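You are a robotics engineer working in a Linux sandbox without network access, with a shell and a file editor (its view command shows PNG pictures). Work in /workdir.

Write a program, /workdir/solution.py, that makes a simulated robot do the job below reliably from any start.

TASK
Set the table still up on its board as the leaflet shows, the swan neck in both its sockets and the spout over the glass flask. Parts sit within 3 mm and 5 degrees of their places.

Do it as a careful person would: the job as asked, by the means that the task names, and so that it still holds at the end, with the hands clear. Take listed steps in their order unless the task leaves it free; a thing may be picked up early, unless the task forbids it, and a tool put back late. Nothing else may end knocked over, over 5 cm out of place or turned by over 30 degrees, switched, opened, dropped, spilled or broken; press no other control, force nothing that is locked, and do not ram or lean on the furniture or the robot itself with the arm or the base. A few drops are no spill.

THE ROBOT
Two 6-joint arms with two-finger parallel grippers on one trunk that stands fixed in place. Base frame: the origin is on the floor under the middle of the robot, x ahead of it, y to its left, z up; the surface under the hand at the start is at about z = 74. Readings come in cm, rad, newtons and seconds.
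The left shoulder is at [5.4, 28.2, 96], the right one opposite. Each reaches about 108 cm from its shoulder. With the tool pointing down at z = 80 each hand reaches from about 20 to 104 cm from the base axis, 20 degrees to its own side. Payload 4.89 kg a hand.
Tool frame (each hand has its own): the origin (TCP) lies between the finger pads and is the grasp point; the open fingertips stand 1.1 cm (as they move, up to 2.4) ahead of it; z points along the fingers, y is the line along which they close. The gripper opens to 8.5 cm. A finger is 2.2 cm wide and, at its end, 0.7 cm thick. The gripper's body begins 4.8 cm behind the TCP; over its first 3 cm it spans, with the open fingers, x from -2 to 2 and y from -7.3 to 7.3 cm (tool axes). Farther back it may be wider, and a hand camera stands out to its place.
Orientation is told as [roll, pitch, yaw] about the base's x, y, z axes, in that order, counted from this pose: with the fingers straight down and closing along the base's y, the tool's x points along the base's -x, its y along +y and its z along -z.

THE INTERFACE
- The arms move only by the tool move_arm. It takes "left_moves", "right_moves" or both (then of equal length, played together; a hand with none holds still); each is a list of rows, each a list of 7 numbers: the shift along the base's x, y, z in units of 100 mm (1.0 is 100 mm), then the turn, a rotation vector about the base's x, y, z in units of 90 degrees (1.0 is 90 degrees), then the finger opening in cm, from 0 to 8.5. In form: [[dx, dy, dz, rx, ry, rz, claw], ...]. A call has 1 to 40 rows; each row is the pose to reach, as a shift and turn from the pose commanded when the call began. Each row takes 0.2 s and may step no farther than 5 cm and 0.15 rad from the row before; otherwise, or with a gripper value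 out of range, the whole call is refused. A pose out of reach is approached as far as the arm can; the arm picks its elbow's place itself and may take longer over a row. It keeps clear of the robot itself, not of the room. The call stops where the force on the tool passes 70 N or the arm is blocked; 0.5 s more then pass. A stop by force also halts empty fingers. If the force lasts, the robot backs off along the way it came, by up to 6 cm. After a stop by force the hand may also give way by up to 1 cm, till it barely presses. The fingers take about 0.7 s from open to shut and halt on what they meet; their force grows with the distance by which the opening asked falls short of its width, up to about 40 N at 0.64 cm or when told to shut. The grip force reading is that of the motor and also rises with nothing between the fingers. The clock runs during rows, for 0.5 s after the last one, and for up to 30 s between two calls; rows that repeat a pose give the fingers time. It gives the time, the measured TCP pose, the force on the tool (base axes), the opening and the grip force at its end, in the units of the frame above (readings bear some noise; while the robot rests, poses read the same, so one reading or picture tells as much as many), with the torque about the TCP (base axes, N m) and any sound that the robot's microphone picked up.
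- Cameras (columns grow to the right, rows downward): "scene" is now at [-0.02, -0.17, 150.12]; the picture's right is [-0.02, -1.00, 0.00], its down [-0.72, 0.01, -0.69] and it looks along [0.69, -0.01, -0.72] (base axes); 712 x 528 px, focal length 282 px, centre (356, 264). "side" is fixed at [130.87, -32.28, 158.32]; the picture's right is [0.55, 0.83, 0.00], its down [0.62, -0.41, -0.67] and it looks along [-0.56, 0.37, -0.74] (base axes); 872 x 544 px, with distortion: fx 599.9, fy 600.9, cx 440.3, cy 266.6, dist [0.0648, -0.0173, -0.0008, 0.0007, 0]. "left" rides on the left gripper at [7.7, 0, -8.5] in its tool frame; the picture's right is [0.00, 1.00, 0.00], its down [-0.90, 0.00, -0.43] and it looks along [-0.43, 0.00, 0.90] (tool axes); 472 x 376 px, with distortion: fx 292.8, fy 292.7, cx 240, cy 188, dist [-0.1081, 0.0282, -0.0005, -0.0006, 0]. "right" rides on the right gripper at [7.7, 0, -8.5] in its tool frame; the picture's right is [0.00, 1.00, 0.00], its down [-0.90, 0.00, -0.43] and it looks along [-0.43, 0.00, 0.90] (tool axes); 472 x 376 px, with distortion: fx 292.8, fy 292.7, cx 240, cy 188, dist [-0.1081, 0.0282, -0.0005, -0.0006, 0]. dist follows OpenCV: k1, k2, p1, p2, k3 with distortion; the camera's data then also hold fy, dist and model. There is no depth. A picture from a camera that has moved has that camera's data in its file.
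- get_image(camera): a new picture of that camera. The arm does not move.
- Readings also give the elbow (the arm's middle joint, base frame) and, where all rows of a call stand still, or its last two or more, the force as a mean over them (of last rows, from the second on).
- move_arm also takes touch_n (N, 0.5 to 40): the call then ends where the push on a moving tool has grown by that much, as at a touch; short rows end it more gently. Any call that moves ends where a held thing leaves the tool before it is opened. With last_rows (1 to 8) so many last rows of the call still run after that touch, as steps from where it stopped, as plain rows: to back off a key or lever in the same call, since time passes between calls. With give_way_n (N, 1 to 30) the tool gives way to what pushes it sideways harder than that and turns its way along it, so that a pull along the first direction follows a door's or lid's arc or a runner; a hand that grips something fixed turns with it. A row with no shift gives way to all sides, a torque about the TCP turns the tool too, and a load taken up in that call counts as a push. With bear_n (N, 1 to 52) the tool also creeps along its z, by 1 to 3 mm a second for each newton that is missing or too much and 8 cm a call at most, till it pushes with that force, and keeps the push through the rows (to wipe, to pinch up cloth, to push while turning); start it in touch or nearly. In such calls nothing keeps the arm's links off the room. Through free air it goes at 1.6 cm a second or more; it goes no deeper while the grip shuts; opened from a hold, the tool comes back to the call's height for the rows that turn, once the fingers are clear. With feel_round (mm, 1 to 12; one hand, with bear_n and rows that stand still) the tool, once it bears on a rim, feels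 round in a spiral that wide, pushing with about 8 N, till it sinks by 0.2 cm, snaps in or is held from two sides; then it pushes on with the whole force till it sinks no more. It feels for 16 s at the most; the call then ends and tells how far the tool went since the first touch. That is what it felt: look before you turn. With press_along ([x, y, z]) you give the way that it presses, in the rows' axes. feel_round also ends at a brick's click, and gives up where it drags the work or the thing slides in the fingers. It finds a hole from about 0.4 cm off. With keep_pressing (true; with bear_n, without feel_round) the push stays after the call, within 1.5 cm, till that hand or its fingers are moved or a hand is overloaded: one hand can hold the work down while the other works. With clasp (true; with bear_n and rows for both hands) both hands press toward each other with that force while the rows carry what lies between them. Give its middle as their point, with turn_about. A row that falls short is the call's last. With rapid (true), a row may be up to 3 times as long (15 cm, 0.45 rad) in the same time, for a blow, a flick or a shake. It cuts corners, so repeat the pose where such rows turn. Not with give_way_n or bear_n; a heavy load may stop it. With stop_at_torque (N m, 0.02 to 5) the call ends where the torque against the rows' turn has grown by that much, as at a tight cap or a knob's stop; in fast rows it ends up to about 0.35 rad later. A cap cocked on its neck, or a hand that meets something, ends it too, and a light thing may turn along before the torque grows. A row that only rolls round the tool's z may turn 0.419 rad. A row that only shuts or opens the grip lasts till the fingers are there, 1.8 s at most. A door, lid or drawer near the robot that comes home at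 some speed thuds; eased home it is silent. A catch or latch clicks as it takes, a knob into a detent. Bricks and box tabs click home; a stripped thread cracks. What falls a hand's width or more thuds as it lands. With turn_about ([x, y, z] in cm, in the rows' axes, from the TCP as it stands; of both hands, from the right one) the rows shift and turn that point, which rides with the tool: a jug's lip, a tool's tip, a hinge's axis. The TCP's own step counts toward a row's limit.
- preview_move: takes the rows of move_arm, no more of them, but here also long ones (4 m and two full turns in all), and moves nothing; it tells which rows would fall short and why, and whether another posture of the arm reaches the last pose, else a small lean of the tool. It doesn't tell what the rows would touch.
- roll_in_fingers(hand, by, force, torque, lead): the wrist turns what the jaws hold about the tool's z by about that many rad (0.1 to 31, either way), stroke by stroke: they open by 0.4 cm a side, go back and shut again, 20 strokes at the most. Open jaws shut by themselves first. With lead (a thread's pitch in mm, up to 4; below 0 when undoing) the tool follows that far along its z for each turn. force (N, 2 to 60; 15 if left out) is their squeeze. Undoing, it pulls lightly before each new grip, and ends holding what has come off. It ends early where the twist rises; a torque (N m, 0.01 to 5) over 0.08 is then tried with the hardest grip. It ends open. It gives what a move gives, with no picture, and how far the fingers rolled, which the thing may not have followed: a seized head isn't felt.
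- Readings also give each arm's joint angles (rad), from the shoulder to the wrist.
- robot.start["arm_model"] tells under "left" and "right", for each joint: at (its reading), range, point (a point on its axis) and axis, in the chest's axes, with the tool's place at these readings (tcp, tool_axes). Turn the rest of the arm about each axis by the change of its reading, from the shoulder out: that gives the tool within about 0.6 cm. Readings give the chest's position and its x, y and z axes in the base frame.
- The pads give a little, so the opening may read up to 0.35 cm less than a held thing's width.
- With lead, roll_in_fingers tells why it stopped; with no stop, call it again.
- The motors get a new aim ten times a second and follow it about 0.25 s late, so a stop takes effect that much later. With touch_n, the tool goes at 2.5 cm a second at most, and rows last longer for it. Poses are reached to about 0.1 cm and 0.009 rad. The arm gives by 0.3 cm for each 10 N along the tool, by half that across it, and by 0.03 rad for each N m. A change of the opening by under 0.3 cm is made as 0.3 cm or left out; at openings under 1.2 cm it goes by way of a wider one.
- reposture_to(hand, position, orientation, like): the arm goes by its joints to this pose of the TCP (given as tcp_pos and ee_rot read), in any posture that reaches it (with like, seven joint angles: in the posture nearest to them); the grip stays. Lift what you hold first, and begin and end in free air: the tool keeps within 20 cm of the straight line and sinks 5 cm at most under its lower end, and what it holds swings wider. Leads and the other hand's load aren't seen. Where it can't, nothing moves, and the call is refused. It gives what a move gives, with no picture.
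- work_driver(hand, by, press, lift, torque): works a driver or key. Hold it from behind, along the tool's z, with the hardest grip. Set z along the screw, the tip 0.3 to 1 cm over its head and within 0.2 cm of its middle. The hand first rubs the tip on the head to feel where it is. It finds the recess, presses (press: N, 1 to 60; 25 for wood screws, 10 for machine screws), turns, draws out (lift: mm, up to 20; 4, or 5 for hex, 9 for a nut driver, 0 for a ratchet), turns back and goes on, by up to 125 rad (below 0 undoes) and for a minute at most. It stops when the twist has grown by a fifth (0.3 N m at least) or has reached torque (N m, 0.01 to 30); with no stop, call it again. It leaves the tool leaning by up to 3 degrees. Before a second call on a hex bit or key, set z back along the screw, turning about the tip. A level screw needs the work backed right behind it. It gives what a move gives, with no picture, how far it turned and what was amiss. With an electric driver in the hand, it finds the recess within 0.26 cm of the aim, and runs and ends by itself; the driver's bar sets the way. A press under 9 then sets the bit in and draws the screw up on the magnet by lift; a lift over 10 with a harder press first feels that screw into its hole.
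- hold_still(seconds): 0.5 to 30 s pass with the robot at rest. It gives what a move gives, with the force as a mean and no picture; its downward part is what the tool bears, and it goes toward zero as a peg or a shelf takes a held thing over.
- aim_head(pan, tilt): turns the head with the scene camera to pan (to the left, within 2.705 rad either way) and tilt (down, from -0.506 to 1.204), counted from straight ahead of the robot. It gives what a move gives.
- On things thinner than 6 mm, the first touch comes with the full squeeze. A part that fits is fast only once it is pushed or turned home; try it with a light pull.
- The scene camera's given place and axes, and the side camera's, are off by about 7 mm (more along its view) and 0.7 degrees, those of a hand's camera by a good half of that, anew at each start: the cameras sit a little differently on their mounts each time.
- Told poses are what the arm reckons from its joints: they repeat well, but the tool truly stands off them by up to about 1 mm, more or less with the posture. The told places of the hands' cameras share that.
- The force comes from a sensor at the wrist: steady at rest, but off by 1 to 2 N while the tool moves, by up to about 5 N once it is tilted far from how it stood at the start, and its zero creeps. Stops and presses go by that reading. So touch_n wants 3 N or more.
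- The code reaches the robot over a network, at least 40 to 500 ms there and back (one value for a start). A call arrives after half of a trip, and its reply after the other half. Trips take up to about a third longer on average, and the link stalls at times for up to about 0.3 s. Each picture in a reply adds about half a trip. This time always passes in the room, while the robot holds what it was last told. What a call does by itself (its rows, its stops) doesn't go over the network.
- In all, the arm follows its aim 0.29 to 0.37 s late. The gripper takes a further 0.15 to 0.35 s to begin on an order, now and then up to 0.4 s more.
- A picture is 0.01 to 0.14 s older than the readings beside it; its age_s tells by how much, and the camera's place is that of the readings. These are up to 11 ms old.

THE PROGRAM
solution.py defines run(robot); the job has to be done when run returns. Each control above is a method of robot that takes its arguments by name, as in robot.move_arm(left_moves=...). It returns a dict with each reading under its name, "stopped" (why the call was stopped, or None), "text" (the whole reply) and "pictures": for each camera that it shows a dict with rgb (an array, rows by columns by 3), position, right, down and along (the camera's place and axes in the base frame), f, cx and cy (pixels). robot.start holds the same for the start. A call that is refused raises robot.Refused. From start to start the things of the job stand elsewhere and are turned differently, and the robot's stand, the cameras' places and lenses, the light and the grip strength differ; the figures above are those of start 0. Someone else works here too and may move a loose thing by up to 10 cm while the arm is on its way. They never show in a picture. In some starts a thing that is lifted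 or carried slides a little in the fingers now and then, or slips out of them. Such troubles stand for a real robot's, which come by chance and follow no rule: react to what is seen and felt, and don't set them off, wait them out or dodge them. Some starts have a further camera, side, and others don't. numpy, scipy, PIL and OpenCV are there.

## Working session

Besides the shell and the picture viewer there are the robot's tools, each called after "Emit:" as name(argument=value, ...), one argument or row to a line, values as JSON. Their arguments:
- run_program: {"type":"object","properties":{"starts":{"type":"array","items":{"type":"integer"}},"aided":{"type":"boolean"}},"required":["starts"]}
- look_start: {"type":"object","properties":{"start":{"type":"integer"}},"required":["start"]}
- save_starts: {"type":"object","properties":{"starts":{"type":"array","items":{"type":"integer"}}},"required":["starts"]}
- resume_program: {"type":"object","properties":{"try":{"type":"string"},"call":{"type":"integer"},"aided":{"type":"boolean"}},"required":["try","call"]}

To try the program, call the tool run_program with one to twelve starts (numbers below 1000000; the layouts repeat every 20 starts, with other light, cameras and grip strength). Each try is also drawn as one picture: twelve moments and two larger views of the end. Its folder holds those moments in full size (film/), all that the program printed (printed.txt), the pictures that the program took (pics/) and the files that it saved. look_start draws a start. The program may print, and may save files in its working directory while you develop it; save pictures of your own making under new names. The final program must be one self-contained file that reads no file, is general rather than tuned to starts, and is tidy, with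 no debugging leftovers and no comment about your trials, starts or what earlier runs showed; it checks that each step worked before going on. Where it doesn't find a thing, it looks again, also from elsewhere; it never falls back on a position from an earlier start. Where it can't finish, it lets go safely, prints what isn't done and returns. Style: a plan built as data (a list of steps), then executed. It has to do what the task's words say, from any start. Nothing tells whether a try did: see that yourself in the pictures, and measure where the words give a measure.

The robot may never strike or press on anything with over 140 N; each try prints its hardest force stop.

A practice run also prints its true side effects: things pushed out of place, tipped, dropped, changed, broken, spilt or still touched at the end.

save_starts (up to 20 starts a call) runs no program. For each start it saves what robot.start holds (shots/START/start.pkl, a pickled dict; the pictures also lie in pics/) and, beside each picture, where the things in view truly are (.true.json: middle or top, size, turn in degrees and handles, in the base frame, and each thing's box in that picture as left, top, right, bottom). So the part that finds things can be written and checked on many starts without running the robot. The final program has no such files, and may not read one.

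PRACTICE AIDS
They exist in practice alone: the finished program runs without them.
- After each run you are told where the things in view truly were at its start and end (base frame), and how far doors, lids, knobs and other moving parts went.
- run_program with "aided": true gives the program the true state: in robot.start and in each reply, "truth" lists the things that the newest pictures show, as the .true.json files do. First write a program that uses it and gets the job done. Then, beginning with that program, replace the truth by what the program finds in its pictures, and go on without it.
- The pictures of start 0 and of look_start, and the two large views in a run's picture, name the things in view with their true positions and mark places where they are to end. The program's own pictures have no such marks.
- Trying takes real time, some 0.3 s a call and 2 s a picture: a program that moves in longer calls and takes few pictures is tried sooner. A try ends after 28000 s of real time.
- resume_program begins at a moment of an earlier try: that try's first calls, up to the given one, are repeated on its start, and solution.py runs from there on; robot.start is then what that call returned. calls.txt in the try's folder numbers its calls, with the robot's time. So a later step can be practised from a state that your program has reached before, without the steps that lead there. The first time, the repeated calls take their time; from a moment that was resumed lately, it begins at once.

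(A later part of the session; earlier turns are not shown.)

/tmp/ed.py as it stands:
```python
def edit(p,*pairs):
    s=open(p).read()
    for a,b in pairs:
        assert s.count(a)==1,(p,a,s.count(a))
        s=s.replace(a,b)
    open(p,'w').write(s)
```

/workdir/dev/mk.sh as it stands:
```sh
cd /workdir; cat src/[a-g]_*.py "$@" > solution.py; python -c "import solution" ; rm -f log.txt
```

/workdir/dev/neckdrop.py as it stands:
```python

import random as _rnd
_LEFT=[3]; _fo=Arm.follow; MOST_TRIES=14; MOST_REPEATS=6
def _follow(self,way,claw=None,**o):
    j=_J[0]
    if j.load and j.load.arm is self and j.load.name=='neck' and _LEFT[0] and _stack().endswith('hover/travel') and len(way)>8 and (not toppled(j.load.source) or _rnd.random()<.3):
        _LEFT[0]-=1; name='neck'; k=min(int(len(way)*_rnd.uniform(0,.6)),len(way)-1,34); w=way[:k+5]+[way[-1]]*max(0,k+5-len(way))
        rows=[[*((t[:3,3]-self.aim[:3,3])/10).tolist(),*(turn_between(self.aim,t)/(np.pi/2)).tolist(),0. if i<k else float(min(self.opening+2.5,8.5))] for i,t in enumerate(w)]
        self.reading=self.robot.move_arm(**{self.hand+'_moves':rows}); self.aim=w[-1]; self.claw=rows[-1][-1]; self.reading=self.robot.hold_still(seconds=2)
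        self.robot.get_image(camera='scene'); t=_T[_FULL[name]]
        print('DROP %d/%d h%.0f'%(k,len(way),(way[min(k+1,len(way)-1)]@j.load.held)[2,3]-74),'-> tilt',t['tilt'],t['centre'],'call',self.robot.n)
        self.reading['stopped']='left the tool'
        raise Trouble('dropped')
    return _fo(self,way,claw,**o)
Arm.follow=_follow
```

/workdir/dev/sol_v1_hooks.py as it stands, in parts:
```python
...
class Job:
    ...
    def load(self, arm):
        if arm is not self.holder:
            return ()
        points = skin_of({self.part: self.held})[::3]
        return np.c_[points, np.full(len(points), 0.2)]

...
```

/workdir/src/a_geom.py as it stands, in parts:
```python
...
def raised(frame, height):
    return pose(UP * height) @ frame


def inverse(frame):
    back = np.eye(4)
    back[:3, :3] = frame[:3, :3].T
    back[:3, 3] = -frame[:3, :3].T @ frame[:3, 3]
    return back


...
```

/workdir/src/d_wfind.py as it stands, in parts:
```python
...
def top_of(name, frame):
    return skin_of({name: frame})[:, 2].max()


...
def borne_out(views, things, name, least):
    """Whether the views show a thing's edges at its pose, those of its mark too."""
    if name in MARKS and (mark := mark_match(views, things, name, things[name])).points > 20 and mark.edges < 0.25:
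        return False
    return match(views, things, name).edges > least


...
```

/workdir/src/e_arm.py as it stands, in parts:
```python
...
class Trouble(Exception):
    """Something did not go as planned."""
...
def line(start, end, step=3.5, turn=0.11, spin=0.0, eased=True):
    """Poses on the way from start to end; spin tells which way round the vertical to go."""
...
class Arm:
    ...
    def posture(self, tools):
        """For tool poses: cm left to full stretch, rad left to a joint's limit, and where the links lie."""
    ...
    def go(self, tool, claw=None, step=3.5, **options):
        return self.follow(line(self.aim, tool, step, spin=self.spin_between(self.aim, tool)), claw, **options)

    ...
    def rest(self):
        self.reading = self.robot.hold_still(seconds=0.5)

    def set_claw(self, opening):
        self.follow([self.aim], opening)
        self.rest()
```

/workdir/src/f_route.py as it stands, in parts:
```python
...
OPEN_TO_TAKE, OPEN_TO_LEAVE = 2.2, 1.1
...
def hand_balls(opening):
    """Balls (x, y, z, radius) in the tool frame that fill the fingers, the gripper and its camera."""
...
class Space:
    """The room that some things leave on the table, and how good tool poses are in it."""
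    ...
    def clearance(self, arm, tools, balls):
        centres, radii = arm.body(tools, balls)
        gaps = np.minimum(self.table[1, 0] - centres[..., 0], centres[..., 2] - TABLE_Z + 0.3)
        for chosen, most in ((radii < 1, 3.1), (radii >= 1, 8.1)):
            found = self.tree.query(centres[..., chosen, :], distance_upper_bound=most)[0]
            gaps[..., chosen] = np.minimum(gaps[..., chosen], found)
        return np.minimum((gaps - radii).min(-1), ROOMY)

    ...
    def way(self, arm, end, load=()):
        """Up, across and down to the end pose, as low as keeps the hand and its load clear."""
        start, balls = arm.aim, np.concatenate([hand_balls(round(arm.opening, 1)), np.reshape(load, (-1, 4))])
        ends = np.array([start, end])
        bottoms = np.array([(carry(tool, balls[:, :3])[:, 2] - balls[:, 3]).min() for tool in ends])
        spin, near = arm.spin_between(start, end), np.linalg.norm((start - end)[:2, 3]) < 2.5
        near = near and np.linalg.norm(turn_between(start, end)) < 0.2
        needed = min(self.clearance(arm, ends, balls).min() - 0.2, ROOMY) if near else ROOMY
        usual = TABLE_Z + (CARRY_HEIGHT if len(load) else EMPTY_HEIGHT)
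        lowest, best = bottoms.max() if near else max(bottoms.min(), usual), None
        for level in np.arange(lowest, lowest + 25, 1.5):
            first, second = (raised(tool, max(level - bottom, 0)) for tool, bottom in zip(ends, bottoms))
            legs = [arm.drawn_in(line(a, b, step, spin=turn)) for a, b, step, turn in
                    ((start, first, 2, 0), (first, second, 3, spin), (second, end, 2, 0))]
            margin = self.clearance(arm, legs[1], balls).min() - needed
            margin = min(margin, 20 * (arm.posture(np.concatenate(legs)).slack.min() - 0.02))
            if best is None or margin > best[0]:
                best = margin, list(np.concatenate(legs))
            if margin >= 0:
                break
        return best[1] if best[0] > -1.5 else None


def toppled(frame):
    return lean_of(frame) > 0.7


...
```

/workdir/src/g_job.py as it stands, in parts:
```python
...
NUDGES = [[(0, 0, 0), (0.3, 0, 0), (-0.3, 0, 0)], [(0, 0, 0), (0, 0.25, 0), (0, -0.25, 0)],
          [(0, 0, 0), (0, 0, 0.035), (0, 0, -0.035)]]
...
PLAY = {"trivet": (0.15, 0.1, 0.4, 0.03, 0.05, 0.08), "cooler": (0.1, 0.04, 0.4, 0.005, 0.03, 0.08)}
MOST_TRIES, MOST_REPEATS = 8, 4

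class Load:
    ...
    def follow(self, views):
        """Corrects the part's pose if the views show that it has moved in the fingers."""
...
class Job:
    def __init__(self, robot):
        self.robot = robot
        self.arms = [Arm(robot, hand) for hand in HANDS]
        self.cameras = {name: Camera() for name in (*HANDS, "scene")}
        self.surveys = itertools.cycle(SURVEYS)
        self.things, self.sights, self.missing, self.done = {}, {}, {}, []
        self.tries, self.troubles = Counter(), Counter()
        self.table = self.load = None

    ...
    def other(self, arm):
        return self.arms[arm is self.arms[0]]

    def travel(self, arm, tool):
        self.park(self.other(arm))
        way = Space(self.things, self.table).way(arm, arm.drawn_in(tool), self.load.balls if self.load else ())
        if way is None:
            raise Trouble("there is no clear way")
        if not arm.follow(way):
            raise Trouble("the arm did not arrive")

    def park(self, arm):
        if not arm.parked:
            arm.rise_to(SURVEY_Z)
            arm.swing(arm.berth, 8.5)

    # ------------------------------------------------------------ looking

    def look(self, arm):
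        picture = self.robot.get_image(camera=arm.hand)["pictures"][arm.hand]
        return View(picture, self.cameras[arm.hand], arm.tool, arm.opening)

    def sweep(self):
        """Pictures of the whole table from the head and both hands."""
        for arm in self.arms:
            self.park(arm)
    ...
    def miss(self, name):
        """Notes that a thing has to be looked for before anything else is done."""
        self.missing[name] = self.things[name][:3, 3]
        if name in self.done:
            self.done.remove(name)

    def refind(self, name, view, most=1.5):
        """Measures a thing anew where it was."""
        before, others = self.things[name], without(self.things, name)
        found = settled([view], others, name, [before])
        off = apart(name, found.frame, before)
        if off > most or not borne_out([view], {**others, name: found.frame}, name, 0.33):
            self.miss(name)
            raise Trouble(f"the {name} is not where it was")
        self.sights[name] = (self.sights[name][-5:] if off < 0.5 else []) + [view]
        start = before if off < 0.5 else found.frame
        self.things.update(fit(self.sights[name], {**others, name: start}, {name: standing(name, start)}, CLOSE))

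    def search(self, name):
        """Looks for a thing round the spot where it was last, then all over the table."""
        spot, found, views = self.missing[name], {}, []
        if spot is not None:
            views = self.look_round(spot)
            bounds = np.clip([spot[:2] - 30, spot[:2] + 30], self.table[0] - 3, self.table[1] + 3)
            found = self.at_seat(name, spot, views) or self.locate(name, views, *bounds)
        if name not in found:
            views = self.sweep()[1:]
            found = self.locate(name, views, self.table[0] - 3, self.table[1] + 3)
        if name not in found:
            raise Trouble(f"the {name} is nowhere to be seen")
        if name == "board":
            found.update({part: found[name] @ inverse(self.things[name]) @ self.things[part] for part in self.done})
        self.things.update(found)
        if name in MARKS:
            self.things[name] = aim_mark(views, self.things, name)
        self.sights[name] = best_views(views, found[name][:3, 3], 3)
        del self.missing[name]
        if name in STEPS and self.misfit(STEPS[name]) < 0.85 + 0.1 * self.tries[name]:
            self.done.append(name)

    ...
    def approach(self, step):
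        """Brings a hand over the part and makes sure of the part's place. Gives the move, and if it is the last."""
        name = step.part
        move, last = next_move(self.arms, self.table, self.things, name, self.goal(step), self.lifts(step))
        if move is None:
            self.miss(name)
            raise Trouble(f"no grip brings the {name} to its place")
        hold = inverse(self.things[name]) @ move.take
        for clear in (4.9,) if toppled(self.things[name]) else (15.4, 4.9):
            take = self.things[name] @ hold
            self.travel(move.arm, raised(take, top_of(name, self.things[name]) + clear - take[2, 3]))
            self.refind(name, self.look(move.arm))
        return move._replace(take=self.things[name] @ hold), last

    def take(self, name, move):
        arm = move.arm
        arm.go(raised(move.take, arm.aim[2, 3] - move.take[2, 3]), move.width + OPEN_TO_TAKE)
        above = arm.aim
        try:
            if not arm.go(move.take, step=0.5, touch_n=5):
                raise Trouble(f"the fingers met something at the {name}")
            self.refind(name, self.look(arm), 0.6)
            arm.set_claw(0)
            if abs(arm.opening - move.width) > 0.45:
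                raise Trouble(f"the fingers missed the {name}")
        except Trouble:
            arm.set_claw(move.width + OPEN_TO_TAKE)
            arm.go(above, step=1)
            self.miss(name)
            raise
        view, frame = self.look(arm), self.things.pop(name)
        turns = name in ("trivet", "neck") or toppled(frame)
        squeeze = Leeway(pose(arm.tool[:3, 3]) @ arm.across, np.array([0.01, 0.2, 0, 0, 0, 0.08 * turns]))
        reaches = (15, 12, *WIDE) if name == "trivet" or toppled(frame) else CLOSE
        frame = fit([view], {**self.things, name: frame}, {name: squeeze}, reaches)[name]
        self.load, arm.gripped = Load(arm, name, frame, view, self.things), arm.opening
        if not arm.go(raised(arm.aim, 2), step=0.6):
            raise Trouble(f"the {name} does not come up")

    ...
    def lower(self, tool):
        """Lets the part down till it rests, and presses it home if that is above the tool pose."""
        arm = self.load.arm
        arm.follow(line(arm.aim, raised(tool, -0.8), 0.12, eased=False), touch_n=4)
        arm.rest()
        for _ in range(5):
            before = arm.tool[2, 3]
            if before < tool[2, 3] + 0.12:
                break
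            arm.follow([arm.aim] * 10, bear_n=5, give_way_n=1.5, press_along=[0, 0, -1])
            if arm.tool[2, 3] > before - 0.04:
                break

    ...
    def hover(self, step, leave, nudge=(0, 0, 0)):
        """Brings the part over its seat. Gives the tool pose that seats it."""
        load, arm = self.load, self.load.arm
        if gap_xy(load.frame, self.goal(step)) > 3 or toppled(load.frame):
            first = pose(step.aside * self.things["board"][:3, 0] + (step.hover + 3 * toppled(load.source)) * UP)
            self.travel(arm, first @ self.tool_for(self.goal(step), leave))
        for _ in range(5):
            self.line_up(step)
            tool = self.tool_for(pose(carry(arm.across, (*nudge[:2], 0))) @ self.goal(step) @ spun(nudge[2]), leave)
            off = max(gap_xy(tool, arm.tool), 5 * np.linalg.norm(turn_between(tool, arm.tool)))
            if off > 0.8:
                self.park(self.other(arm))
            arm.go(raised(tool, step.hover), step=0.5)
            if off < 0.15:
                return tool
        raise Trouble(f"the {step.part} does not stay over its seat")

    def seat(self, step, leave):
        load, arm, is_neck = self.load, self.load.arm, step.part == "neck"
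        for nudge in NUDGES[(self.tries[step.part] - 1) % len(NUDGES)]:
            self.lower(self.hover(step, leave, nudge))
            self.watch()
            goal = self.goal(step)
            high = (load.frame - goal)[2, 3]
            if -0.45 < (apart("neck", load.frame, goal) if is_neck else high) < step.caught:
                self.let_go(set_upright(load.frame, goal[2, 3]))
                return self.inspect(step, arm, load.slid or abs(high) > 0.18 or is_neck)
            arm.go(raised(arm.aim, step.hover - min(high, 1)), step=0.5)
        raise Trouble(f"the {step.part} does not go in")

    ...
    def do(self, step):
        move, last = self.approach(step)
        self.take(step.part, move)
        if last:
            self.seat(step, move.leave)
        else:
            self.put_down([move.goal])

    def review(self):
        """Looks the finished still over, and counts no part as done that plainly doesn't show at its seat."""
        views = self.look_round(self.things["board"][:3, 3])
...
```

```bash
cd /workdir && cat > /tmp/e2.py <<'EOF'
exec(open('/tmp/ed.py').read())
edit('src/g_job.py',
('''        if off > most or not borne_out([view], {**others, name: found.frame}, name, 0.33):
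            self.miss(name)
            raise Trouble(f"the {name} is not where it was")
''','''        if off > most or not borne_out([view], {**others, name: found.frame}, name, 0.25 if toppled(before) else 0.33):
            raise Trouble(f"the {name} is not where it was")
'''),
('''        if move is None:
            self.miss(name)
            raise Trouble(f"no grip brings the {name} to its place")
        hold = inverse(self.things[name]) @ move.take
        for clear in (4.9,) if toppled(self.things[name]) else (15.4, 4.9):
            take = self.things[name] @ hold
            self.travel(move.arm, raised(take, top_of(name, self.things[name]) + clear - take[2, 3]))
            self.refind(name, self.look(move.arm))
''','''        if move is None:
            raise Trouble(f"no grip brings the {name} to its place")
        arm, hold = move.arm, inverse(self.things[name]) @ move.take
        for clear in (4.9,) if toppled(self.things[name]) else (15.4, 4.9):
            take = self.things[name] @ hold
            above = raised(take, top_of(name, self.things[name]) + clear - take[2, 3])
            if Space(self.things, self.table).clearance(arm, above, hand_balls(round(arm.opening, 1))) < 1:
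                arm.set_claw(move.width + OPEN_TO_TAKE)
            self.travel(arm, above)
            self.refind(name, self.look(arm))
'''),
('''            if not arm.go(move.take, step=0.5, touch_n=5):
                raise Trouble(f"the fingers met something at the {name}")
''','''            if not arm.go(move.take, step=0.5, touch_n=5):
                if not toppled(self.things[name]) or np.linalg.norm((arm.tool - move.take)[:3, 3]) > 0.4:
                    raise Trouble(f"the fingers met something at the {name}")
                arm.go(raised(arm.aim, 0.2))
'''),
('''            arm.go(above, step=1)
            self.miss(name)
            raise
''','''            arm.go(above, step=1)
            raise
'''),
('''        move, last = self.approach(step)
        self.take(step.part, move)
        if last:
''','''        try:
            move, last = self.approach(step)
            self.take(step.part, move)
        except Trouble:
            if not self.load:
                self.miss(step.part)
            raise
        if last:
'''),
('''        arm = self.load.arm
        arm.follow(line(arm.aim, raised(tool, -0.8), 0.12, eased=False), touch_n=4)
        arm.rest()
''','''        arm = self.load.arm
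        self.past_helper(lambda: arm.follow(line(arm.aim, raised(tool, -0.8), 0.12, eased=False), touch_n=4))
        arm.rest()
'''),
('''            arm.go(raised(tool, step.hover), step=0.5)
            if off < 0.15:
''','''            self.past_helper(lambda: arm.go(raised(tool, step.hover), step=0.5))
            if off < 0.15:
'''),
('''    # ------------------------------------------------------------ looking
''','''    def past_helper(self, move):
        """Makes a move with the load, and again with the other arm parked if it fell short without a touch."""
        arm = self.load.arm
        if not move() and not arm.reading["stopped"]:
            self.park(self.other(arm))
            move()

    # ------------------------------------------------------------ looking
'''))
edit('src/f_route.py',
('''        start, balls = arm.aim, np.concatenate([hand_balls(round(arm.opening, 1)), np.reshape(load, (-1, 4))])
''','''        start, hand = arm.aim, hand_balls(round(arm.opening, 1))
        balls = np.concatenate([hand, np.reshape(load, (-1, 4))])
'''),
('''            margin = min(margin, 20 * (arm.posture(np.concatenate(legs)).slack.min() - 0.02))
''','''            margin = min(margin, 20 * (arm.posture(np.concatenate(legs)).slack.min() - 0.02))
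            if self.clearance(arm, legs[2], hand).min() < -0.2:
                break
'''),
('''        return best[1] if best[0] > -1.5 else None
''','''        return best[1] if best and best[0] > -1.5 else None
'''))
EOF
python /tmp/e2.py; grep -n "stopped" runs/024_start25/log.txt | head -3; sed -n 401p runs/024_start25/calls.txt
```

```text
56:50   move r 24 seat/lower t 134.7 [99.72, -11.34, 78.76] F [-2.1, 0.4, -2.4] M [0.14, -0.49, -0.13] w 4.32 38.0 stopped in row 20 (right hand): touch's line, as far along as the tool got TRUE [99.9, -11.1, 77.6] y-153 t0 z75.9 inhand [0.5, 0.1, 1.1]
88:73   move r 24 seat/lower t 173.7 [98.25, -7.18, 81.09] F [-1.6, -0.5, -4.1] M [0.19, -0.29, -0.01] w 1.16 39.0 stopped in row 13 (right hand): touch's line, as far along as the tool got TRUE [100.1, -11.1, 78.7] y-173 t1 z76.4 inhand [0.8, -4.3, 2.3]
101:83   move r 23 seat/lower t 189.4 [98.6, -7.04, 81.13] F [-0.8, 0.4, -1.5] M [0.07, -0.21, -0.03] w 1.16 38.7 stopped in row 12 (right hand): touch's line, as far along as the tool got TRUE [100.5, -11.0, 78.8] y-173 t1 z76.5 inhand [0.7, -4.4, 2.3]
401 861.1 s move_arm
```

```bash
cd /workdir && cat > /tmp/e3.py <<'EOF'
exec(open('/tmp/ed.py').read())
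edit('src/g_job.py',
('MOST_TRIES, MOST_REPEATS = 8, 4','MOST_TRIES, MOST_REPEATS = 14, 6'),
('self.tries, self.troubles = Counter(), Counter()','self.tries, self.seatings, self.troubles = Counter(), Counter(), Counter()'),
('< 0.85 + 0.1 * self.tries[name]:','< min(0.85 + 0.1 * self.seatings[name], 1.3):'),
('''        for nudge in NUDGES[(self.tries[step.part] - 1) % len(NUDGES)]:
''','''        self.seatings[step.part] += 1
        for nudge in NUDGES[(self.seatings[step.part] - 1) % len(NUDGES)]:
'''))
EOF
python /tmp/e3.py; sed -i 's/; MOST_TRIES=14; MOST_REPEATS=6//' dev/neckdrop.py; sh dev/mk.sh dev/hooks.py
```

```text
(no output)
```

Emit:
run_program(
  starts=[40],
  aided=true,
)

```text
start 40: the program ran to its end; ended at 650 s after 299 calls; force stops 0; side effects: none; picture: runs/026_start40/film.png
truly, at the start (base frame, cm): still board middle [83.9, -11.2, 79.1], turned -172.0 degrees; spirit burner middle [55.8, 27.7, 75.7], turned 12.0 degrees; iron trivet middle [82.4, 22.3, 76.2], turned 114.0 degrees; copper boiler middle [65.4, 26.0, 77.5], turned -87.0 degrees; brass sieve middle [61.2, 6.7, 75.7], turned 71.0 degrees; copper column middle [86.4, 39.4, 76.5], turned -179.0 degrees; onion dome middle [59.2, -10.6, 76.9], turned -7.0 degrees; copper cooler middle [60.5, -29.0, 78.5], turned 102.0 degrees; swan neck pipe middle [91.3, -33.7, 80.2], turned -75.0 degrees; glass flask middle [74.9, -28.1, 76.5], turned -103.0 degrees; pipe rest middle [91.3, -33.7, 77.7], turned -75.0 degrees
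truly, at the end (base frame, cm): still board middle [83.9, -11.2, 79.1], turned -172.0 degrees; spirit burner middle [91.8, -10.0, 77.5], turned -10.0 degrees; iron trivet middle [91.8, -10.1, 78.0], turned 69.0 degrees; copper boiler middle [91.8, -10.1, 83.2], turned -109.0 degrees; brass sieve middle [91.9, -10.1, 86.8], turned 63.0 degrees; copper column middle [91.9, -10.1, 88.2], turned 129.0 degrees; onion dome middle [91.9, -10.1, 92.6], turned 2.0 degrees; copper cooler middle [77.2, -12.2, 86.3], turned -172.0 degrees; swan neck pipe middle [85.5, -11.0, 94.4], turned -172.0 degrees; glass flask middle [73.0, -12.8, 78.3], turned -96.0 degrees
Setback: the trivet is not where it was.
The still is set up.
highs | search tri, slid tri, search tri=done, slid nec, slid nec, search nec=done
final bur 0.09, tri 0.03, boi 0.03, sie 0.08, col 0.08, dom 0.08, fla 0.07, coo 0.08, nec 0.11
```

```bash
cd /workdir && grep -n "" runs/026_start40/log.txt | sed -n '/== trivet/,/== boiler/p' | cut -c1-240; grep -n "" runs/026_start40/log.txt | sed -n '/== neck/,$p' | cut -c1-240
```

```text
64:== trivet
65:57   move r 15 approach/travel/park t 145.4 [87.48, -10.88, 108.02] F [-0.2, -0.2, -0.1] M [0.03, -0.02, -0.01] w 5.44 0.1  
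66:58   move r 19 approach/travel/park t 149.9 [37.96, -62.0, 112.01] F [-0.2, 0.7, -0.3] M [-0.11, -0.03, 0.0] w 8.51 0.1  
67:59   move l 27 approach/travel t 156.0 [81.68, 17.86, 93.74] F [0.8, 0.7, -0.4] M [-0.08, 0.08, -0.04] w 8.51 0.1  
68:60   look 22 approach TRUE [82.4, 22.3, 76.2] y114 t0 z74.0
69:   refind 0 trivet err [0.09, 0.03, -0.01] 0.0 [0.7, 0.7, 0.74, 0.94, 452.0]
70:61   move l 11 approach/travel t 159.2 [81.71, 17.87, 83.31] F [0.7, 0.3, -0.7] M [-0.02, 0.06, 0.01] w 8.51 0.0  
71:62   look 23 approach TRUE [81.0, 32.1, 76.2] y100 t0 z74.0
72:   TROUBLE the trivet is not where it was
73:63   move l 15 search/look_round/travel t 163.2 [76.66, 23.79, 98.07] F [0.5, -0.5, -0.6] M [0.07, 0.08, 0.01] w 8.51 0.1  
74:64   move l 1 search/look_round t 164.0 [76.67, 23.79, 98.06] F [0.4, -0.2, -0.5] M [0.02, 0.07, 0.01] w 8.51 0.0  
75:65   hold l 0 search/look_round t 165.1 [76.67, 23.79, 98.06] F [0.6, -0.2, -0.7] M [0.02, 0.09, 0.0] w 8.51 0.0  
76:66   look 24 search/look_round TRUE [81.0, 32.1, 76.2] y100 t0 z74.0
77:67   move l 18 search/look_round/travel t 169.5 [80.02, 16.84, 97.97] F [0.3, 0.2, -0.5] M [-0.03, 0.06, 0.02] w 8.51 0.2  
78:68   move l 1 search/look_round t 170.3 [80.02, 16.85, 97.98] F [0.3, 0.1, -0.2] M [-0.01, 0.06, 0.02] w 8.51 0.1  
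79:69   hold l 0 search/look_round t 171.4 [80.02, 16.85, 97.98] F [0.3, 0.3, -0.4] M [-0.05, 0.06, 0.01] w 8.51 0.1  
80:70   look 25 search/look_round TRUE [81.0, 32.1, 76.2] y100 t0 z74.0
81:71   move l 31 search/look_round/travel t 178.5 [82.93, 28.29, 98.01] F [0.4, -0.7, -0.1] M [0.1, 0.05, 0.01] w 8.51 0.0  
82:72   move l 1 search/look_round t 179.4 [82.93, 28.29, 98.0] F [0.3, -0.5, -0.4] M [0.08, 0.04, 0.01] w 8.51 0.1  
83:73   hold l 0 search/look_round t 180.5 [82.93, 28.29, 98.0] F [0.4, -0.4, -0.2] M [0.07, 0.05, 0.0] w 8.51 0.1  
84:74   look 26 search/look_round TRUE [81.0, 32.1, 76.2] y100 t0 z74.0
85:   NOTE search trivet err [0.09, 0.03, 0.01] -0.1 lean 0 False
86:== trivet
87:75   move l 22 approach/travel t 187.6 [79.31, 28.07, 93.81] F [0.9, 0.1, -0.5] M [0.0, 0.1, 0.01] w 8.51 0.0  
88:76   look 27 approach TRUE [81.0, 32.1, 76.2] y100 t0 z74.0
89:   refind 0 trivet err [0.1, 0.02, 0.02] -0.3 [0.83, 0.84, 0.7, 0.84, 456.0]
90:77   move l 11 approach/travel t 190.8 [79.23, 27.98, 83.37] F [1.3, 0.3, -0.3] M [-0.03, 0.16, -0.02] w 8.51 0.0  
91:78   look 28 approach TRUE [81.0, 32.1, 76.2] y100 t0 z74.0
92:   refind 0 trivet err [0.11, 0.02, 0.06] -0.5 [0.81, 0.81, 0.67, 0.87, 618.0]
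93:   move left cost 2.7 tilt 27 w 1.0 True
94:79   move l 1 take t 192.8 [79.23, 27.98, 83.38] F [1.4, 0.4, -0.3] M [-0.04, 0.17, -0.03] w 3.17 0.0  
95:80   move l 13 take t 196.1 [79.25, 28.04, 78.59] F [0.9, 0.3, -0.2] M [-0.03, 0.12, 0.0] w 3.17 0.1  
96:81   look 29 take TRUE [81.0, 32.1, 76.2] y100 t0 z74.0
97:   refind 0 trivet err [0.11, 0.02, 0.07] -0.6 [0.61, 0.62, 0.69, 0.89, 413.0]
98:82   move l 1 take t 198.0 [79.26, 28.03, 78.61] F [1.4, 0.2, 0.2] M [0.03, 0.13, -0.02] w 1.2 29.7  
99:83   hold l 0 take t 199.1 [79.26, 28.03, 78.61] F [1.7, 0.2, 0.3] M [0.05, 0.17, -0.02] w 1.2 29.4  
100:84   look 30 take TRUE [81.1, 32.0, 76.2] y98 t0 z74.0
101:85   move l 7 take t 201.4 [79.25, 28.02, 80.59] F [1.2, 0.1, -3.0] M [-0.1, 0.15, -0.01] w 1.2 29.7  TRUE [81.2, 31.9, 78.0] y98 t3 z75.5 inhand [0.7, 4.3, 2.5]
102:86   move l 30 seat/hover/travel t 208.2 [88.26, -12.43, 82.39] F [1.3, 0.0, -1.9] M [-0.03, 0.25, -0.01] w 1.2 29.4  TRUE [91.9, -10.0, 79.8] y69 t3 z77.3 inhand [0.7, 4.3, 2.6]
103:87   look 31 seat/hover/line_up/watch TRUE [91.9, -10.0, 79.8] y69 t3 z77.3 inhand [0.7, 4.3, 2.6]
104:   NOTE slid [-0.02, -0.06, 0.2] [1.5, -2.1, -0.9]
105:   line_up trivet err [0.03, -0.1, 0.39] -0.9
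106:88   move l 1 seat/hover/past_helper t 210.0 [88.17, -12.47, 82.47] F [1.5, -0.1, -2.6] M [-0.04, 0.26, -0.02] w 1.2 30.0  TRUE [91.7, -9.9, 80.0] y69 t1 z77.7 inhand [0.8, 4.3, 2.5]
107:89   look 32 seat/hover/line_up/watch TRUE [91.7, -9.9, 80.0] y69 t1 z77.7 inhand [0.8, 4.3, 2.5]
108:   line_up trivet err [0.13, -0.03, 0.17] -0.8
109:90   move l 1 seat/hover/past_helper t 211.8 [88.26, -12.58, 82.36] F [1.2, 0.3, -2.2] M [-0.07, 0.24, -0.02] w 1.2 29.9  TRUE [91.8, -10.0, 79.9] y69 t1 z77.6 inhand [0.8, 4.3, 2.5]
110:91   move l 24 seat/lower/past_helper t 216.4 [88.21, -12.6, 80.47] F [1.2, -0.1, -1.7] M [0.02, 0.24, 0.02] w 1.2 30.0 stopped in row 20 (left hand): touch's line, as far along as the tool got TRUE [91.8, -10.0, 78.0] y69 t0 z75.8 inha
111:92   hold l 0 seat/lower t 217.5 [88.23, -12.61, 80.51] F [1.2, 0.2, -2.2] M [-0.04, 0.25, 0.0] w 1.2 30.2  TRUE [91.8, -10.0, 78.0] y69 t0 z75.8 inhand [0.8, 4.3, 2.6]
112:   lower high 0.07 xy [-0.01, -0.03] turn [0.001, 0.001, 0.002]
113:93   look 33 seat/watch TRUE [91.8, -10.0, 78.0] y69 t0 z75.8 inhand [0.8, 4.3, 2.6]
114:94   move l 1 seat/let_go t 219.4 [88.23, -12.62, 80.52] F [0.8, 0.2, -0.3] M [0.01, 0.13, 0.01] w 2.32 0.0  
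115:95   hold l 0 seat/let_go t 220.4 [88.23, -12.61, 80.51] F [0.9, -0.1, -0.4] M [0.02, 0.13, 0.02] w 2.32 0.0  
116:96   move l 7 seat/let_go t 222.5 [88.21, -12.62, 85.26] F [0.9, -0.3, -1.0] M [0.03, 0.1, 0.0] w 2.32 0.1  
117:97   look 34 seat/inspect TRUE [91.8, -10.1, 78.0] y69 t0 z75.8
118:98   move l 12 search/look_round/travel t 225.8 [80.33, -4.12, 98.02] F [0.4, -0.2, -0.2] M [0.04, 0.07, 0.0] w 2.32 0.1  
119:99   move l 1 search/look_round t 227.5 [80.33, -4.14, 98.0] F [0.7, 0.0, -0.3] M [0.01, 0.12, 0.01] w 8.51 0.1  
120:100   hold l 0 search/look_round t 228.5 [80.33, -4.14, 98.01] F [0.7, 0.0, -0.3] M [0.02, 0.11, 0.01] w 8.51 0.0  
121:101   look 35 search/look_round TRUE [91.8, -10.1, 78.0] y69 t0 z75.8
122:102   move l 18 search/look_round/travel t 232.9 [77.05, -9.06, 97.99] F [0.4, 0.3, -0.3] M [-0.03, 0.09, 0.01] w 8.51 0.1  
123:103   move l 1 search/look_round t 233.8 [77.06, -9.06, 98.01] F [0.7, 0.3, -0.4] M [-0.03, 0.12, 0.01] w 8.51 0.1  
124:104   hold l 0 search/look_round t 234.9 [77.06, -9.06, 98.01] F [0.5, 0.4, -0.6] M [-0.05, 0.09, 0.01] w 8.51 0.1  
125:105   look 36 search/look_round TRUE [91.8, -10.1, 78.0] y69 t0 z75.8
126:106   move l 31 search/look_round/travel t 241.9 [82.57, -0.27, 97.98] F [0.3, 0.0, -0.3] M [0.01, 0.06, 0.01] w 8.51 0.1  
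127:107   move l 1 search/look_round t 242.7 [82.56, -0.28, 97.99] F [0.3, -0.1, -0.1] M [0.02, 0.06, 0.01] w 8.51 0.1  
128:108   hold l 0 search/look_round t 243.8 [82.56, -0.28, 97.99] F [0.2, -0.2, -0.2] M [0.03, 0.05, 0.01] w 8.51 0.1  
129:109   look 37 search/look_round TRUE [91.8, -10.1, 78.0] y69 t0 z75.8
130:   NOTE search trivet err [0.05, 0.06, 0.07] -0.3 lean 0 True
131:== boiler
308:== neck
309:244   move r 17 approach/travel t 543.8 [91.27, -33.33, 100.14] F [-0.7, 0.6, 0.2] M [-0.1, -0.09, -0.01] w 6.96 0.1  
310:245   look 81 approach TRUE [91.3, -33.7, 80.2] y-75 t0 z75.4
311:   refind 0 neck err [0.05, 0.11, 0.01] 0.1 [0.8, 0.86, 0.82, 0.88, 204.0]
312:246   move r 11 approach/travel t 547.0 [91.26, -33.31, 89.68] F [-0.7, 0.5, 0.8] M [-0.1, -0.1, 0.0] w 6.96 0.0  
313:247   look 82 approach TRUE [91.3, -33.7, 80.2] y-75 t0 z75.4
314:   refind 0 neck err [0.0, 0.08, 0.01] 0.1 [0.62, 0.57, 0.87, 0.73, 260.0]
315:   move right cost 0.9 tilt 8 w 1.0 True
316:248   move r 1 take t 548.9 [91.26, -33.31, 89.7] F [-0.8, 0.2, 0.5] M [-0.05, -0.11, -0.01] w 3.23 0.0  
317:249   move r 16 take t 552.7 [91.27, -33.36, 83.55] F [-0.2, 0.2, 0.3] M [-0.04, -0.03, 0.0] w 3.23 0.1  
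318:250   look 83 take TRUE [91.3, -33.7, 80.2] y-75 t0 z75.4
319:   refind 0 neck err [-0.04, 0.06, 0.01] 0.2 [0.59, 0.55, 0.85, 1.0, 282.0]
320:251   move r 1 take t 554.6 [91.28, -33.36, 83.59] F [-0.7, 0.0, 0.8] M [-0.02, -0.14, 0.0] w 1.09 30.0  
321:252   hold r 0 take t 555.7 [91.28, -33.36, 83.59] F [-0.6, 0.0, 1.0] M [-0.02, -0.12, 0.01] w 1.09 30.1  
322:253   look 84 take TRUE [91.3, -33.7, 80.2] y-75 t0 z75.4
323:254   move r 7 take t 558.0 [91.26, -33.36, 85.65] F [-0.7, 0.5, -0.5] M [-0.1, -0.1, -0.02] w 1.09 29.5  TRUE [91.3, -33.6, 82.3] y-75 t0 z77.4 inhand [0.7, 0.0, 3.3]
324:255   move r 32 seat/hover/travel t 565.4 [85.71, -10.93, 100.59] F [-1.0, 0.3, 0.0] M [-0.04, -0.13, 0.0] w 1.09 29.7  TRUE [85.3, -11.0, 97.2] y-172 t0 z92.4 inhand [0.9, -0.0, 3.3]
325:256   move l 19 seat/hover/line_up/watch t 570.4 [79.58, 10.81, 123.81] F [0.8, -0.8, -0.6] M [0.05, 0.11, 0.03] w 8.51 0.1  TRUE [85.3, -11.0, 97.2] y-172 t0 z92.4 inhand [-0.3, -0.1, 34.9]
326:257   hold l 0 seat/hover/line_up/watch t 571.4 [79.54, 10.9, 123.83] F [0.8, -0.8, -0.1] M [0.1, 0.12, 0.03] w 8.51 0.0  TRUE [85.3, -11.0, 97.2] y-172 t0 z92.3 inhand [-0.3, -0.1, 35.0]
327:258   look 85 seat/hover/line_up/watch TRUE [85.3, -11.0, 97.2] y-172 t0 z92.3 inhand [0.9, 0.0, 3.2]
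328:259   look 86 seat/hover/line_up/watch TRUE [85.3, -11.0, 97.2] y-172 t0 z92.3 inhand [-0.3, -0.1, 34.9]
329:   NOTE slid [0.03, -0.04, -0.13] [0.3, -0.6, 0.2]
330:   NOTE watch 2 [0.01, 0.08, -0.04] y0.2 t0.3 0
331:   line_up neck err [0.04, 0.07, 0.18] 0.2 dome err [0.06, 0.05, 0.08]  cooler err [0.11, 0.12, 0.06] 0.3
332:260   move r 1 seat/hover/past_helper t 575.4 [85.81, -11.0, 100.37] F [-1.2, -0.1, -0.1] M [0.01, -0.15, 0.0] w 1.09 29.6  TRUE [85.4, -11.0, 97.0] y-172 t1 z92.1 inhand [0.8, 0.0, 3.3]
333:261   look 87 seat/hover/line_up/watch TRUE [85.4, -11.0, 97.0] y-172 t1 z92.1 inhand [0.8, 0.0, 3.3]
334:262   look 88 seat/hover/line_up/watch TRUE [85.4, -11.0, 97.1] y-172 t1 z92.1 inhand [-0.2, -0.0, 35.0]
335:   NOTE watch 2 [-0.01, 0.04, -0.09] y0.2 t0.2 1
336:   line_up neck err [-0.03, 0.03, 0.22] 0.2 dome err [0.06, 0.05, 0.08]  cooler err [0.14, 0.14, 0.06] 0.3
337:263   move r 1 seat/hover/past_helper t 579.4 [85.82, -11.0, 100.38] F [-0.9, -0.2, -0.2] M [0.03, -0.12, 0.0] w 1.09 30.2  TRUE [85.4, -11.0, 97.1] y-172 t1 z92.1 inhand [0.8, 0.0, 3.2]
338:264   move r 30 seat/lower/past_helper t 585.3 [85.87, -11.01, 97.77] F [-1.7, 0.0, 0.4] M [-0.05, -0.16, 0.01] w 1.09 30.1 stopped in row 26 (right hand): touch's line, as far along as the tool got TRUE [85.5, -11.0, 94.4] y-172 t0 z89
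339:265   hold r 0 seat/lower t 586.4 [85.87, -11.01, 97.77] F [-1.3, 0.1, 0.2] M [-0.05, -0.08, 0.01] w 1.09 29.8  TRUE [85.5, -11.0, 94.4] y-172 t0 z89.6 inhand [0.8, 0.1, 3.3]
340:   lower high 0.06 xy [0.01, -0.06] turn [-0.002, -0.004, -0.004]
341:266   look 89 seat/watch TRUE [85.5, -11.0, 94.4] y-172 t0 z89.6 inhand [0.8, 0.1, 3.3]
342:267   look 90 seat/watch TRUE [85.5, -11.0, 94.4] y-172 t0 z89.6 inhand [1.5, 0.1, 37.1]
343:   NOTE slid [0.12, 0.22, -0.03] [-1.7, 0.8, -0.7]
344:   NOTE watch 2 [-0.09, 0.11, 0.01] y0.7 t1.5 0
345:268   move r 1 seat/let_go t 590.6 [85.88, -11.01, 97.77] F [-1.0, 0.2, 0.3] M [-0.04, -0.14, 0.0] w 2.24 0.0  
346:269   hold r 0 seat/let_go t 591.7 [85.88, -11.0, 97.77] F [-0.7, 0.3, 0.5] M [-0.05, -0.1, 0.0] w 2.24 0.1  
347:270   move l 19 seat/let_go/park t 596.2 [37.95, 62.03, 111.95] F [0.5, -0.2, 0.4] M [0.04, 0.1, 0.0] w 8.51 0.0  
348:271   move r 9 seat/let_go t 598.6 [85.86, -10.97, 104.0] F [-0.8, 0.3, -0.1] M [-0.05, -0.11, -0.01] w 2.24 0.0  
349:272   look 91 seat/inspect TRUE [85.5, -11.0, 94.4] y-172 t0 z89.6
350:273   move r 9 search/look_round/travel t 601.3 [79.76, -13.05, 103.68] F [-0.4, 0.5, 0.5] M [-0.08, -0.05, 0.0] w 2.24 0.0  
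351:274   move r 1 search/look_round t 602.9 [79.76, -13.06, 103.66] F [-0.4, 0.2, 0.4] M [-0.04, -0.06, 0.0] w 8.48 0.1  
352:275   hold r 0 search/look_round t 604.0 [79.76, -13.06, 103.67] F [-0.3, 0.2, 0.6] M [-0.04, -0.03, 0.0] w 8.48 0.1  
353:276   look 92 search/look_round TRUE [85.5, -11.0, 94.4] y-172 t0 z89.6
354:277   move r 18 search/look_round/travel t 608.4 [86.56, -16.81, 103.63] F [-0.7, 0.2, -0.2] M [-0.05, -0.09, 0.0] w 8.48 0.0  
355:278   move r 1 search/look_round t 609.3 [86.56, -16.8, 103.64] F [-1.0, 0.4, 0.0] M [-0.06, -0.15, 0.0] w 8.48 0.0  
356:279   hold r 0 search/look_round t 610.3 [86.56, -16.8, 103.63] F [-1.0, 0.7, 0.0] M [-0.12, -0.15, 0.0] w 8.48 0.2  
357:280   look 93 search/look_round TRUE [85.5, -11.0, 94.4] y-172 t0 z89.6
358:281   move r 31 search/look_round/travel t 617.3 [82.27, -5.77, 103.65] F [-0.7, -0.2, -0.1] M [0.03, -0.11, 0.01] w 8.48 0.1  
359:282   move r 1 search/look_round t 618.2 [82.28, -5.78, 103.65] F [-0.9, -0.3, 0.3] M [0.03, -0.14, 0.01] w 8.48 0.1  
360:283   hold r 0 search/look_round t 619.3 [82.28, -5.78, 103.65] F [-1.0, 0.2, 0.2] M [-0.03, -0.16, 0.01] w 8.48 0.1  
361:284   look 94 search/look_round TRUE [85.5, -11.0, 94.4] y-172 t0 z89.6
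362:   NOTE search neck err [0.11, 0.05, 0.04] 0.1 lean 0 True
363:285   move r 18 review/look_round/travel t 624.9 [78.37, -13.29, 105.05] F [-0.7, 0.0, 0.3] M [0.0, -0.1, 0.0] w 8.48 0.1  
364:286   move r 1 review/look_round t 625.8 [78.37, -13.28, 105.04] F [-1.0, 0.2, 0.6] M [-0.02, -0.14, 0.01] w 8.48 0.1  
365:287   hold r 0 review/look_round t 626.8 [78.37, -13.28, 105.04] F [-0.6, -0.3, 0.3] M [0.03, -0.08, 0.0] w 8.48 0.0  
366:288   look 95 review/look_round TRUE [85.5, -11.0, 94.4] y-172 t0 z89.6
367:289   move r 18 review/look_round/travel t 631.2 [85.17, -16.97, 105.02] F [-1.2, 0.4, -0.5] M [-0.06, -0.17, 0.01] w 8.48 0.0  
368:290   move r 1 review/look_round t 632.1 [85.17, -16.96, 105.04] F [-0.9, 0.2, -0.1] M [-0.05, -0.13, 0.01] w 8.48 0.0  
369:291   hold r 0 review/look_round t 633.1 [85.16, -16.96, 105.04] F [-1.0, 0.6, -0.2] M [-0.09, -0.15, 0.01] w 8.48 0.1  
370:292   look 96 review/look_round TRUE [85.5, -11.0, 94.4] y-172 t0 z89.6
371:293   move r 31 review/look_round/travel t 640.1 [80.82, -5.94, 104.94] F [-0.7, -0.3, 0.6] M [0.03, -0.11, 0.0] w 8.48 0.0  
372:294   move r 1 review/look_round t 641.0 [80.82, -5.95, 104.96] F [-1.0, -0.5, 0.5] M [0.05, -0.15, 0.01] w 8.48 0.0  
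373:295   hold r 0 review/look_round t 642.1 [80.82, -5.95, 104.96] F [-0.9, -0.2, 0.4] M [0.02, -0.14, 0.01] w 8.48 0.0  
374:296   look 97 review/look_round TRUE [85.5, -11.0, 94.4] y-172 t0 z89.6
375:   NOTE review [('bur', 0.0, 0.0), ('tri', 0.63, 291.0), ('boi', 0.65, 457.0), ('sie', 0.0, 0.0), ('col', 0.52, 162.0), ('dom', 0.6, 334.0), ('fla', 0.48, 278.0), ('coo', 0.55, 817.0), ('nec', 0.51, 602.0)]
376:297   move r 5 wind_up/park t 644.9 [80.75, -6.0, 108.01] F [-0.3, -0.1, 0.3] M [0.0, -0.05, 0.0] w 8.48 0.0  
377:298   move r 19 wind_up/park t 649.3 [37.96, -62.03, 112.0] F [-0.6, 0.8, 0.4] M [-0.12, -0.09, 0.0] w 8.48 0.0  
378:bur-0.02 tri0.07 boi-0.03 sie-0.07 col-0.07 dom-0.02 fla-0.03 coo0.01 nec0.06
379:FINAL burner [0.01, -0.09, -0.0] 0 0
380:FINAL trivet [0.02, 0.01, -0.0] 1.0000000000000269 0
381:FINAL boiler [0.02, 0.01, 0.0] 0 0
382:FINAL sieve [-0.08, 0.02, -0.0] 0 0
383:FINAL column [-0.08, 0.02, 0.0] 0 0
384:FINAL dome [-0.08, 0.02, 0.0] 0 0
385:FINAL flask [0.02, 0.07, -0.0] 0 0
386:FINAL cooler [0.05, 0.06, -0.0] 0.0 0
387:FINAL neck [-0.11, 0.02, -0.0] 0.0 0
```

```bash
cd /workdir && ls runs/025_start40/pics/*.png | tail -62 | xargs -n1 basename | tr '\n' ' '; sed -n '225,300p' runs/025_start40/calls.txt | tr '\n' ';'
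```

```text
251_right.png 256_right.png 258_right.png 260_right.png 263_right.png 266_right.png 272_right.png 273_left.png 275_right.png 276_left.png 278_right.png 279_left.png 281_right.png 282_left.png 284_right.png 285_left.png 291_right.png 292_left.png 294_right.png 295_left.png 297_right.png 298_left.png 300_right.png 301_left.png 304_right.png 305_left.png 307_right.png 308_left.png 313_right.png 314_left.png 316_right.png 317_left.png 319_right.png 320_left.png 326_right.png 327_left.png 334_right.png 335_left.png 337_right.png 338_left.png 340_right.png 341_left.png 355_right.png 359_right.png 363_right.png 365_right.png 368_right.png 371_right.png 374_right.png 379_right.png 380_left.png 382_right.png 383_left.png 388_right.png 389_left.png 394_right.png 398_right.png 402_right.png 406_right.png 411_right.png 415_right.png 419_right.png 225 495.5 s get_image;226 498.6 s move_arm;227 498.7 s get_image;228 500.5 s move_arm;229 504.3 s move_arm;230 504.4 s get_image;231 506.2 s move_arm;232 507.3 s hold_still;233 507.4 s get_image;234 509.6 s move_arm;235 517.0 s move_arm;236 522.0 s move_arm;237 523.1 s hold_still;238 523.1 s get_image;239 523.2 s get_image;240 527.4 s move_arm;241 527.5 s get_image;242 527.6 s get_image;243 532.0 s move_arm;244 532.1 s get_image;245 532.2 s get_image;246 536.4 s move_arm;247 536.5 s get_image;248 536.6 s get_image;249 542.9 s move_arm;250 542.9 s get_image;251 543.0 s get_image;252 547.5 s move_arm;253 551.6 s move_arm;254 552.7 s hold_still;255 555.4 s move_arm;256 555.4 s get_image;257 555.5 s get_image;258 560.7 s move_arm;259 560.8 s get_image;260 560.9 s get_image;261 565.1 s move_arm;262 565.1 s get_image;263 565.2 s get_image;264 570.3 s move_arm;265 570.3 s get_image;266 570.5 s get_image;267 578.0 s move_arm;268 578.1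 s get_image;269 578.2 s get_image;270 582.5 s move_arm;271 582.5 s get_image;272 582.6 s get_image;273 586.8 s move_arm;274 590.5 s move_arm;275 591.5 s hold_still;276 594.2 s move_arm;277 594.2 s get_image;278 594.4 s get_image;279 599.5 s move_arm;280 599.6 s get_image;281 599.7 s get_image;282 604.6 s move_arm;283 604.6 s get_image;284 604.8 s get_image;285 609.0 s move_arm;286 612.5 s move_arm;287 613.6 s hold_still;288 616.3 s move_arm;289 616.4 s get_image;290 616.5 s get_image;291 621.4 s move_arm;292 625.9 s move_arm;293 634.1 s move_arm;294 640.4 s move_arm;295 641.5 s hold_still;296 641.5 s get_image;297 641.7 s get_image;298 645.6 s move_arm;299 645.6 s get_image;300 645.8 s get_image;
```

```bash
cd /workdir && python - <<'EOF'
import cv2,numpy as np,json
d='runs/025_start40/pics/'
names=['272_right','273_left','284_right','285_left','291_right','292_left','313_right','314_left','326_right','327_left','388_right','389_left']
ims=[]
for n in names:
    im=cv2.imread(d+n+'.png')[::-1,::-1].copy(); im=(255*(im/255.)**.75).astype(np.uint8); cv2.putText(im,n,(5,20),0,.7,(0,255,255),2); ims.append(im)
rows=[np.hstack(ims[i:i+4]) for i in range(0,12,4)]
cv2.imwrite('dev/a.png',np.vstack(rows))
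import glob
for f in sorted(glob.glob(d+'*_right.json')):
    n=int(f.split('/')[-1][:3])
    if 260<n<392:
        j=json.load(open(f)); print(n,np.round(j['position'],2),np.round(j['along'],3),np.round(j['right'],3))
EOF
```

```text
263 [ 93.58 -41.86  90.99] [-0.143  0.532 -0.834] [-0.966 -0.259  0.   ]
266 [ 93.66 -41.82  91.01] [-0.147  0.531 -0.835] [-0.964 -0.268 -0.   ]
272 [ 77.05 -12.19 107.91] [ 0.547  0.078 -0.834] [-0.147  0.989 -0.004]
275 [ 77.29 -11.86 107.84] [ 0.548  0.046 -0.835] [-0.129  0.991 -0.03 ]
278 [ 77.14 -10.98 108.09] [ 0.539 -0.012 -0.842] [-0.092  0.993 -0.074]
281 [ 77.27 -10.26 108.04] [ 0.548 -0.071 -0.834] [-0.072  0.989 -0.132]
284 [ 77.56 -11.56 108.46] [ 0.51   0.053 -0.859] [-0.091  0.996  0.008]
291 [ 77.47 -11.71 106.48] [ 0.522  0.061 -0.85 ] [-0.104  0.994  0.007]
294 [ 77.46 -11.73 107.99] [ 0.522  0.06  -0.851] [-0.104  0.995  0.007]
297 [ 77.57 -10.91 107.94] [ 0.539 -0.013 -0.842] [-0.092  0.993 -0.074]
300 [ 78.18 -11.52 108.77] [ 0.478  0.067 -0.876] [-0.075  0.997  0.035]
304 [ 77.73 -13.16 107.88] [ 0.513  0.173 -0.841] [-0.164  0.981  0.102]
307 [ 77.66 -12.92 107.79] [ 0.531  0.154 -0.834] [-0.157  0.984  0.081]
313 [ 77.54 -12.92 106.32] [ 0.535  0.155 -0.83 ] [-0.157  0.984  0.082]
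316 [ 77.65 -13.01 107.98] [ 0.526  0.159 -0.835] [-0.165  0.983  0.083]
319 [ 77.02 -13.18 107.83] [ 0.526  0.159 -0.835] [-0.165  0.983  0.083]
326 [ 76.98 -13.16 106.31] [ 0.535  0.16  -0.829] [-0.166  0.983  0.082]
334 [ 94.56 -41.45  93.43] [-0.222  0.508 -0.832] [-0.956 -0.28   0.084]
337 [ 93.99 -41.64  93.42] [-0.18   0.524 -0.832] [-0.961 -0.272  0.037]
340 [ 93.7  -41.91  93.36] [-0.152  0.535 -0.831] [-0.964 -0.264  0.007]
355 [ 77.69 -34.99 109.74] [ 0.431  0.037 -0.901] [-0.096  0.995 -0.005]
359 [ 90.29 -47.32 109.9 ] [ 0.038  0.429 -0.903] [-0.997  0.081 -0.004]
363 [ 87.76 -20.44 109.92] [ 0.114 -0.416 -0.902] [ 0.964  0.267 -0.002]
365 [ 93.63 -41.9  107.42] [-0.142  0.534 -0.833] [-0.967 -0.254  0.002]
368 [ 93.61 -41.89  96.97] [-0.142  0.534 -0.833] [-0.967 -0.254  0.002]
371 [ 93.68 -41.94  90.91] [-0.146  0.533 -0.833] [-0.965 -0.262  0.002]
374 [ 93.67 -41.94  90.93] [-0.146  0.533 -0.833] [-0.965 -0.262  0.001]
379 [ 76.97 -12.17 107.88] [ 0.545  0.076 -0.835] [-0.139  0.99  -0.   ]
382 [ 77.19 -12.16 107.79] [ 0.545  0.076 -0.835] [-0.139  0.99  -0.   ]
388 [ 77.14 -12.04 105.15] [ 0.545  0.069 -0.836] [-0.139  0.99  -0.009]
```

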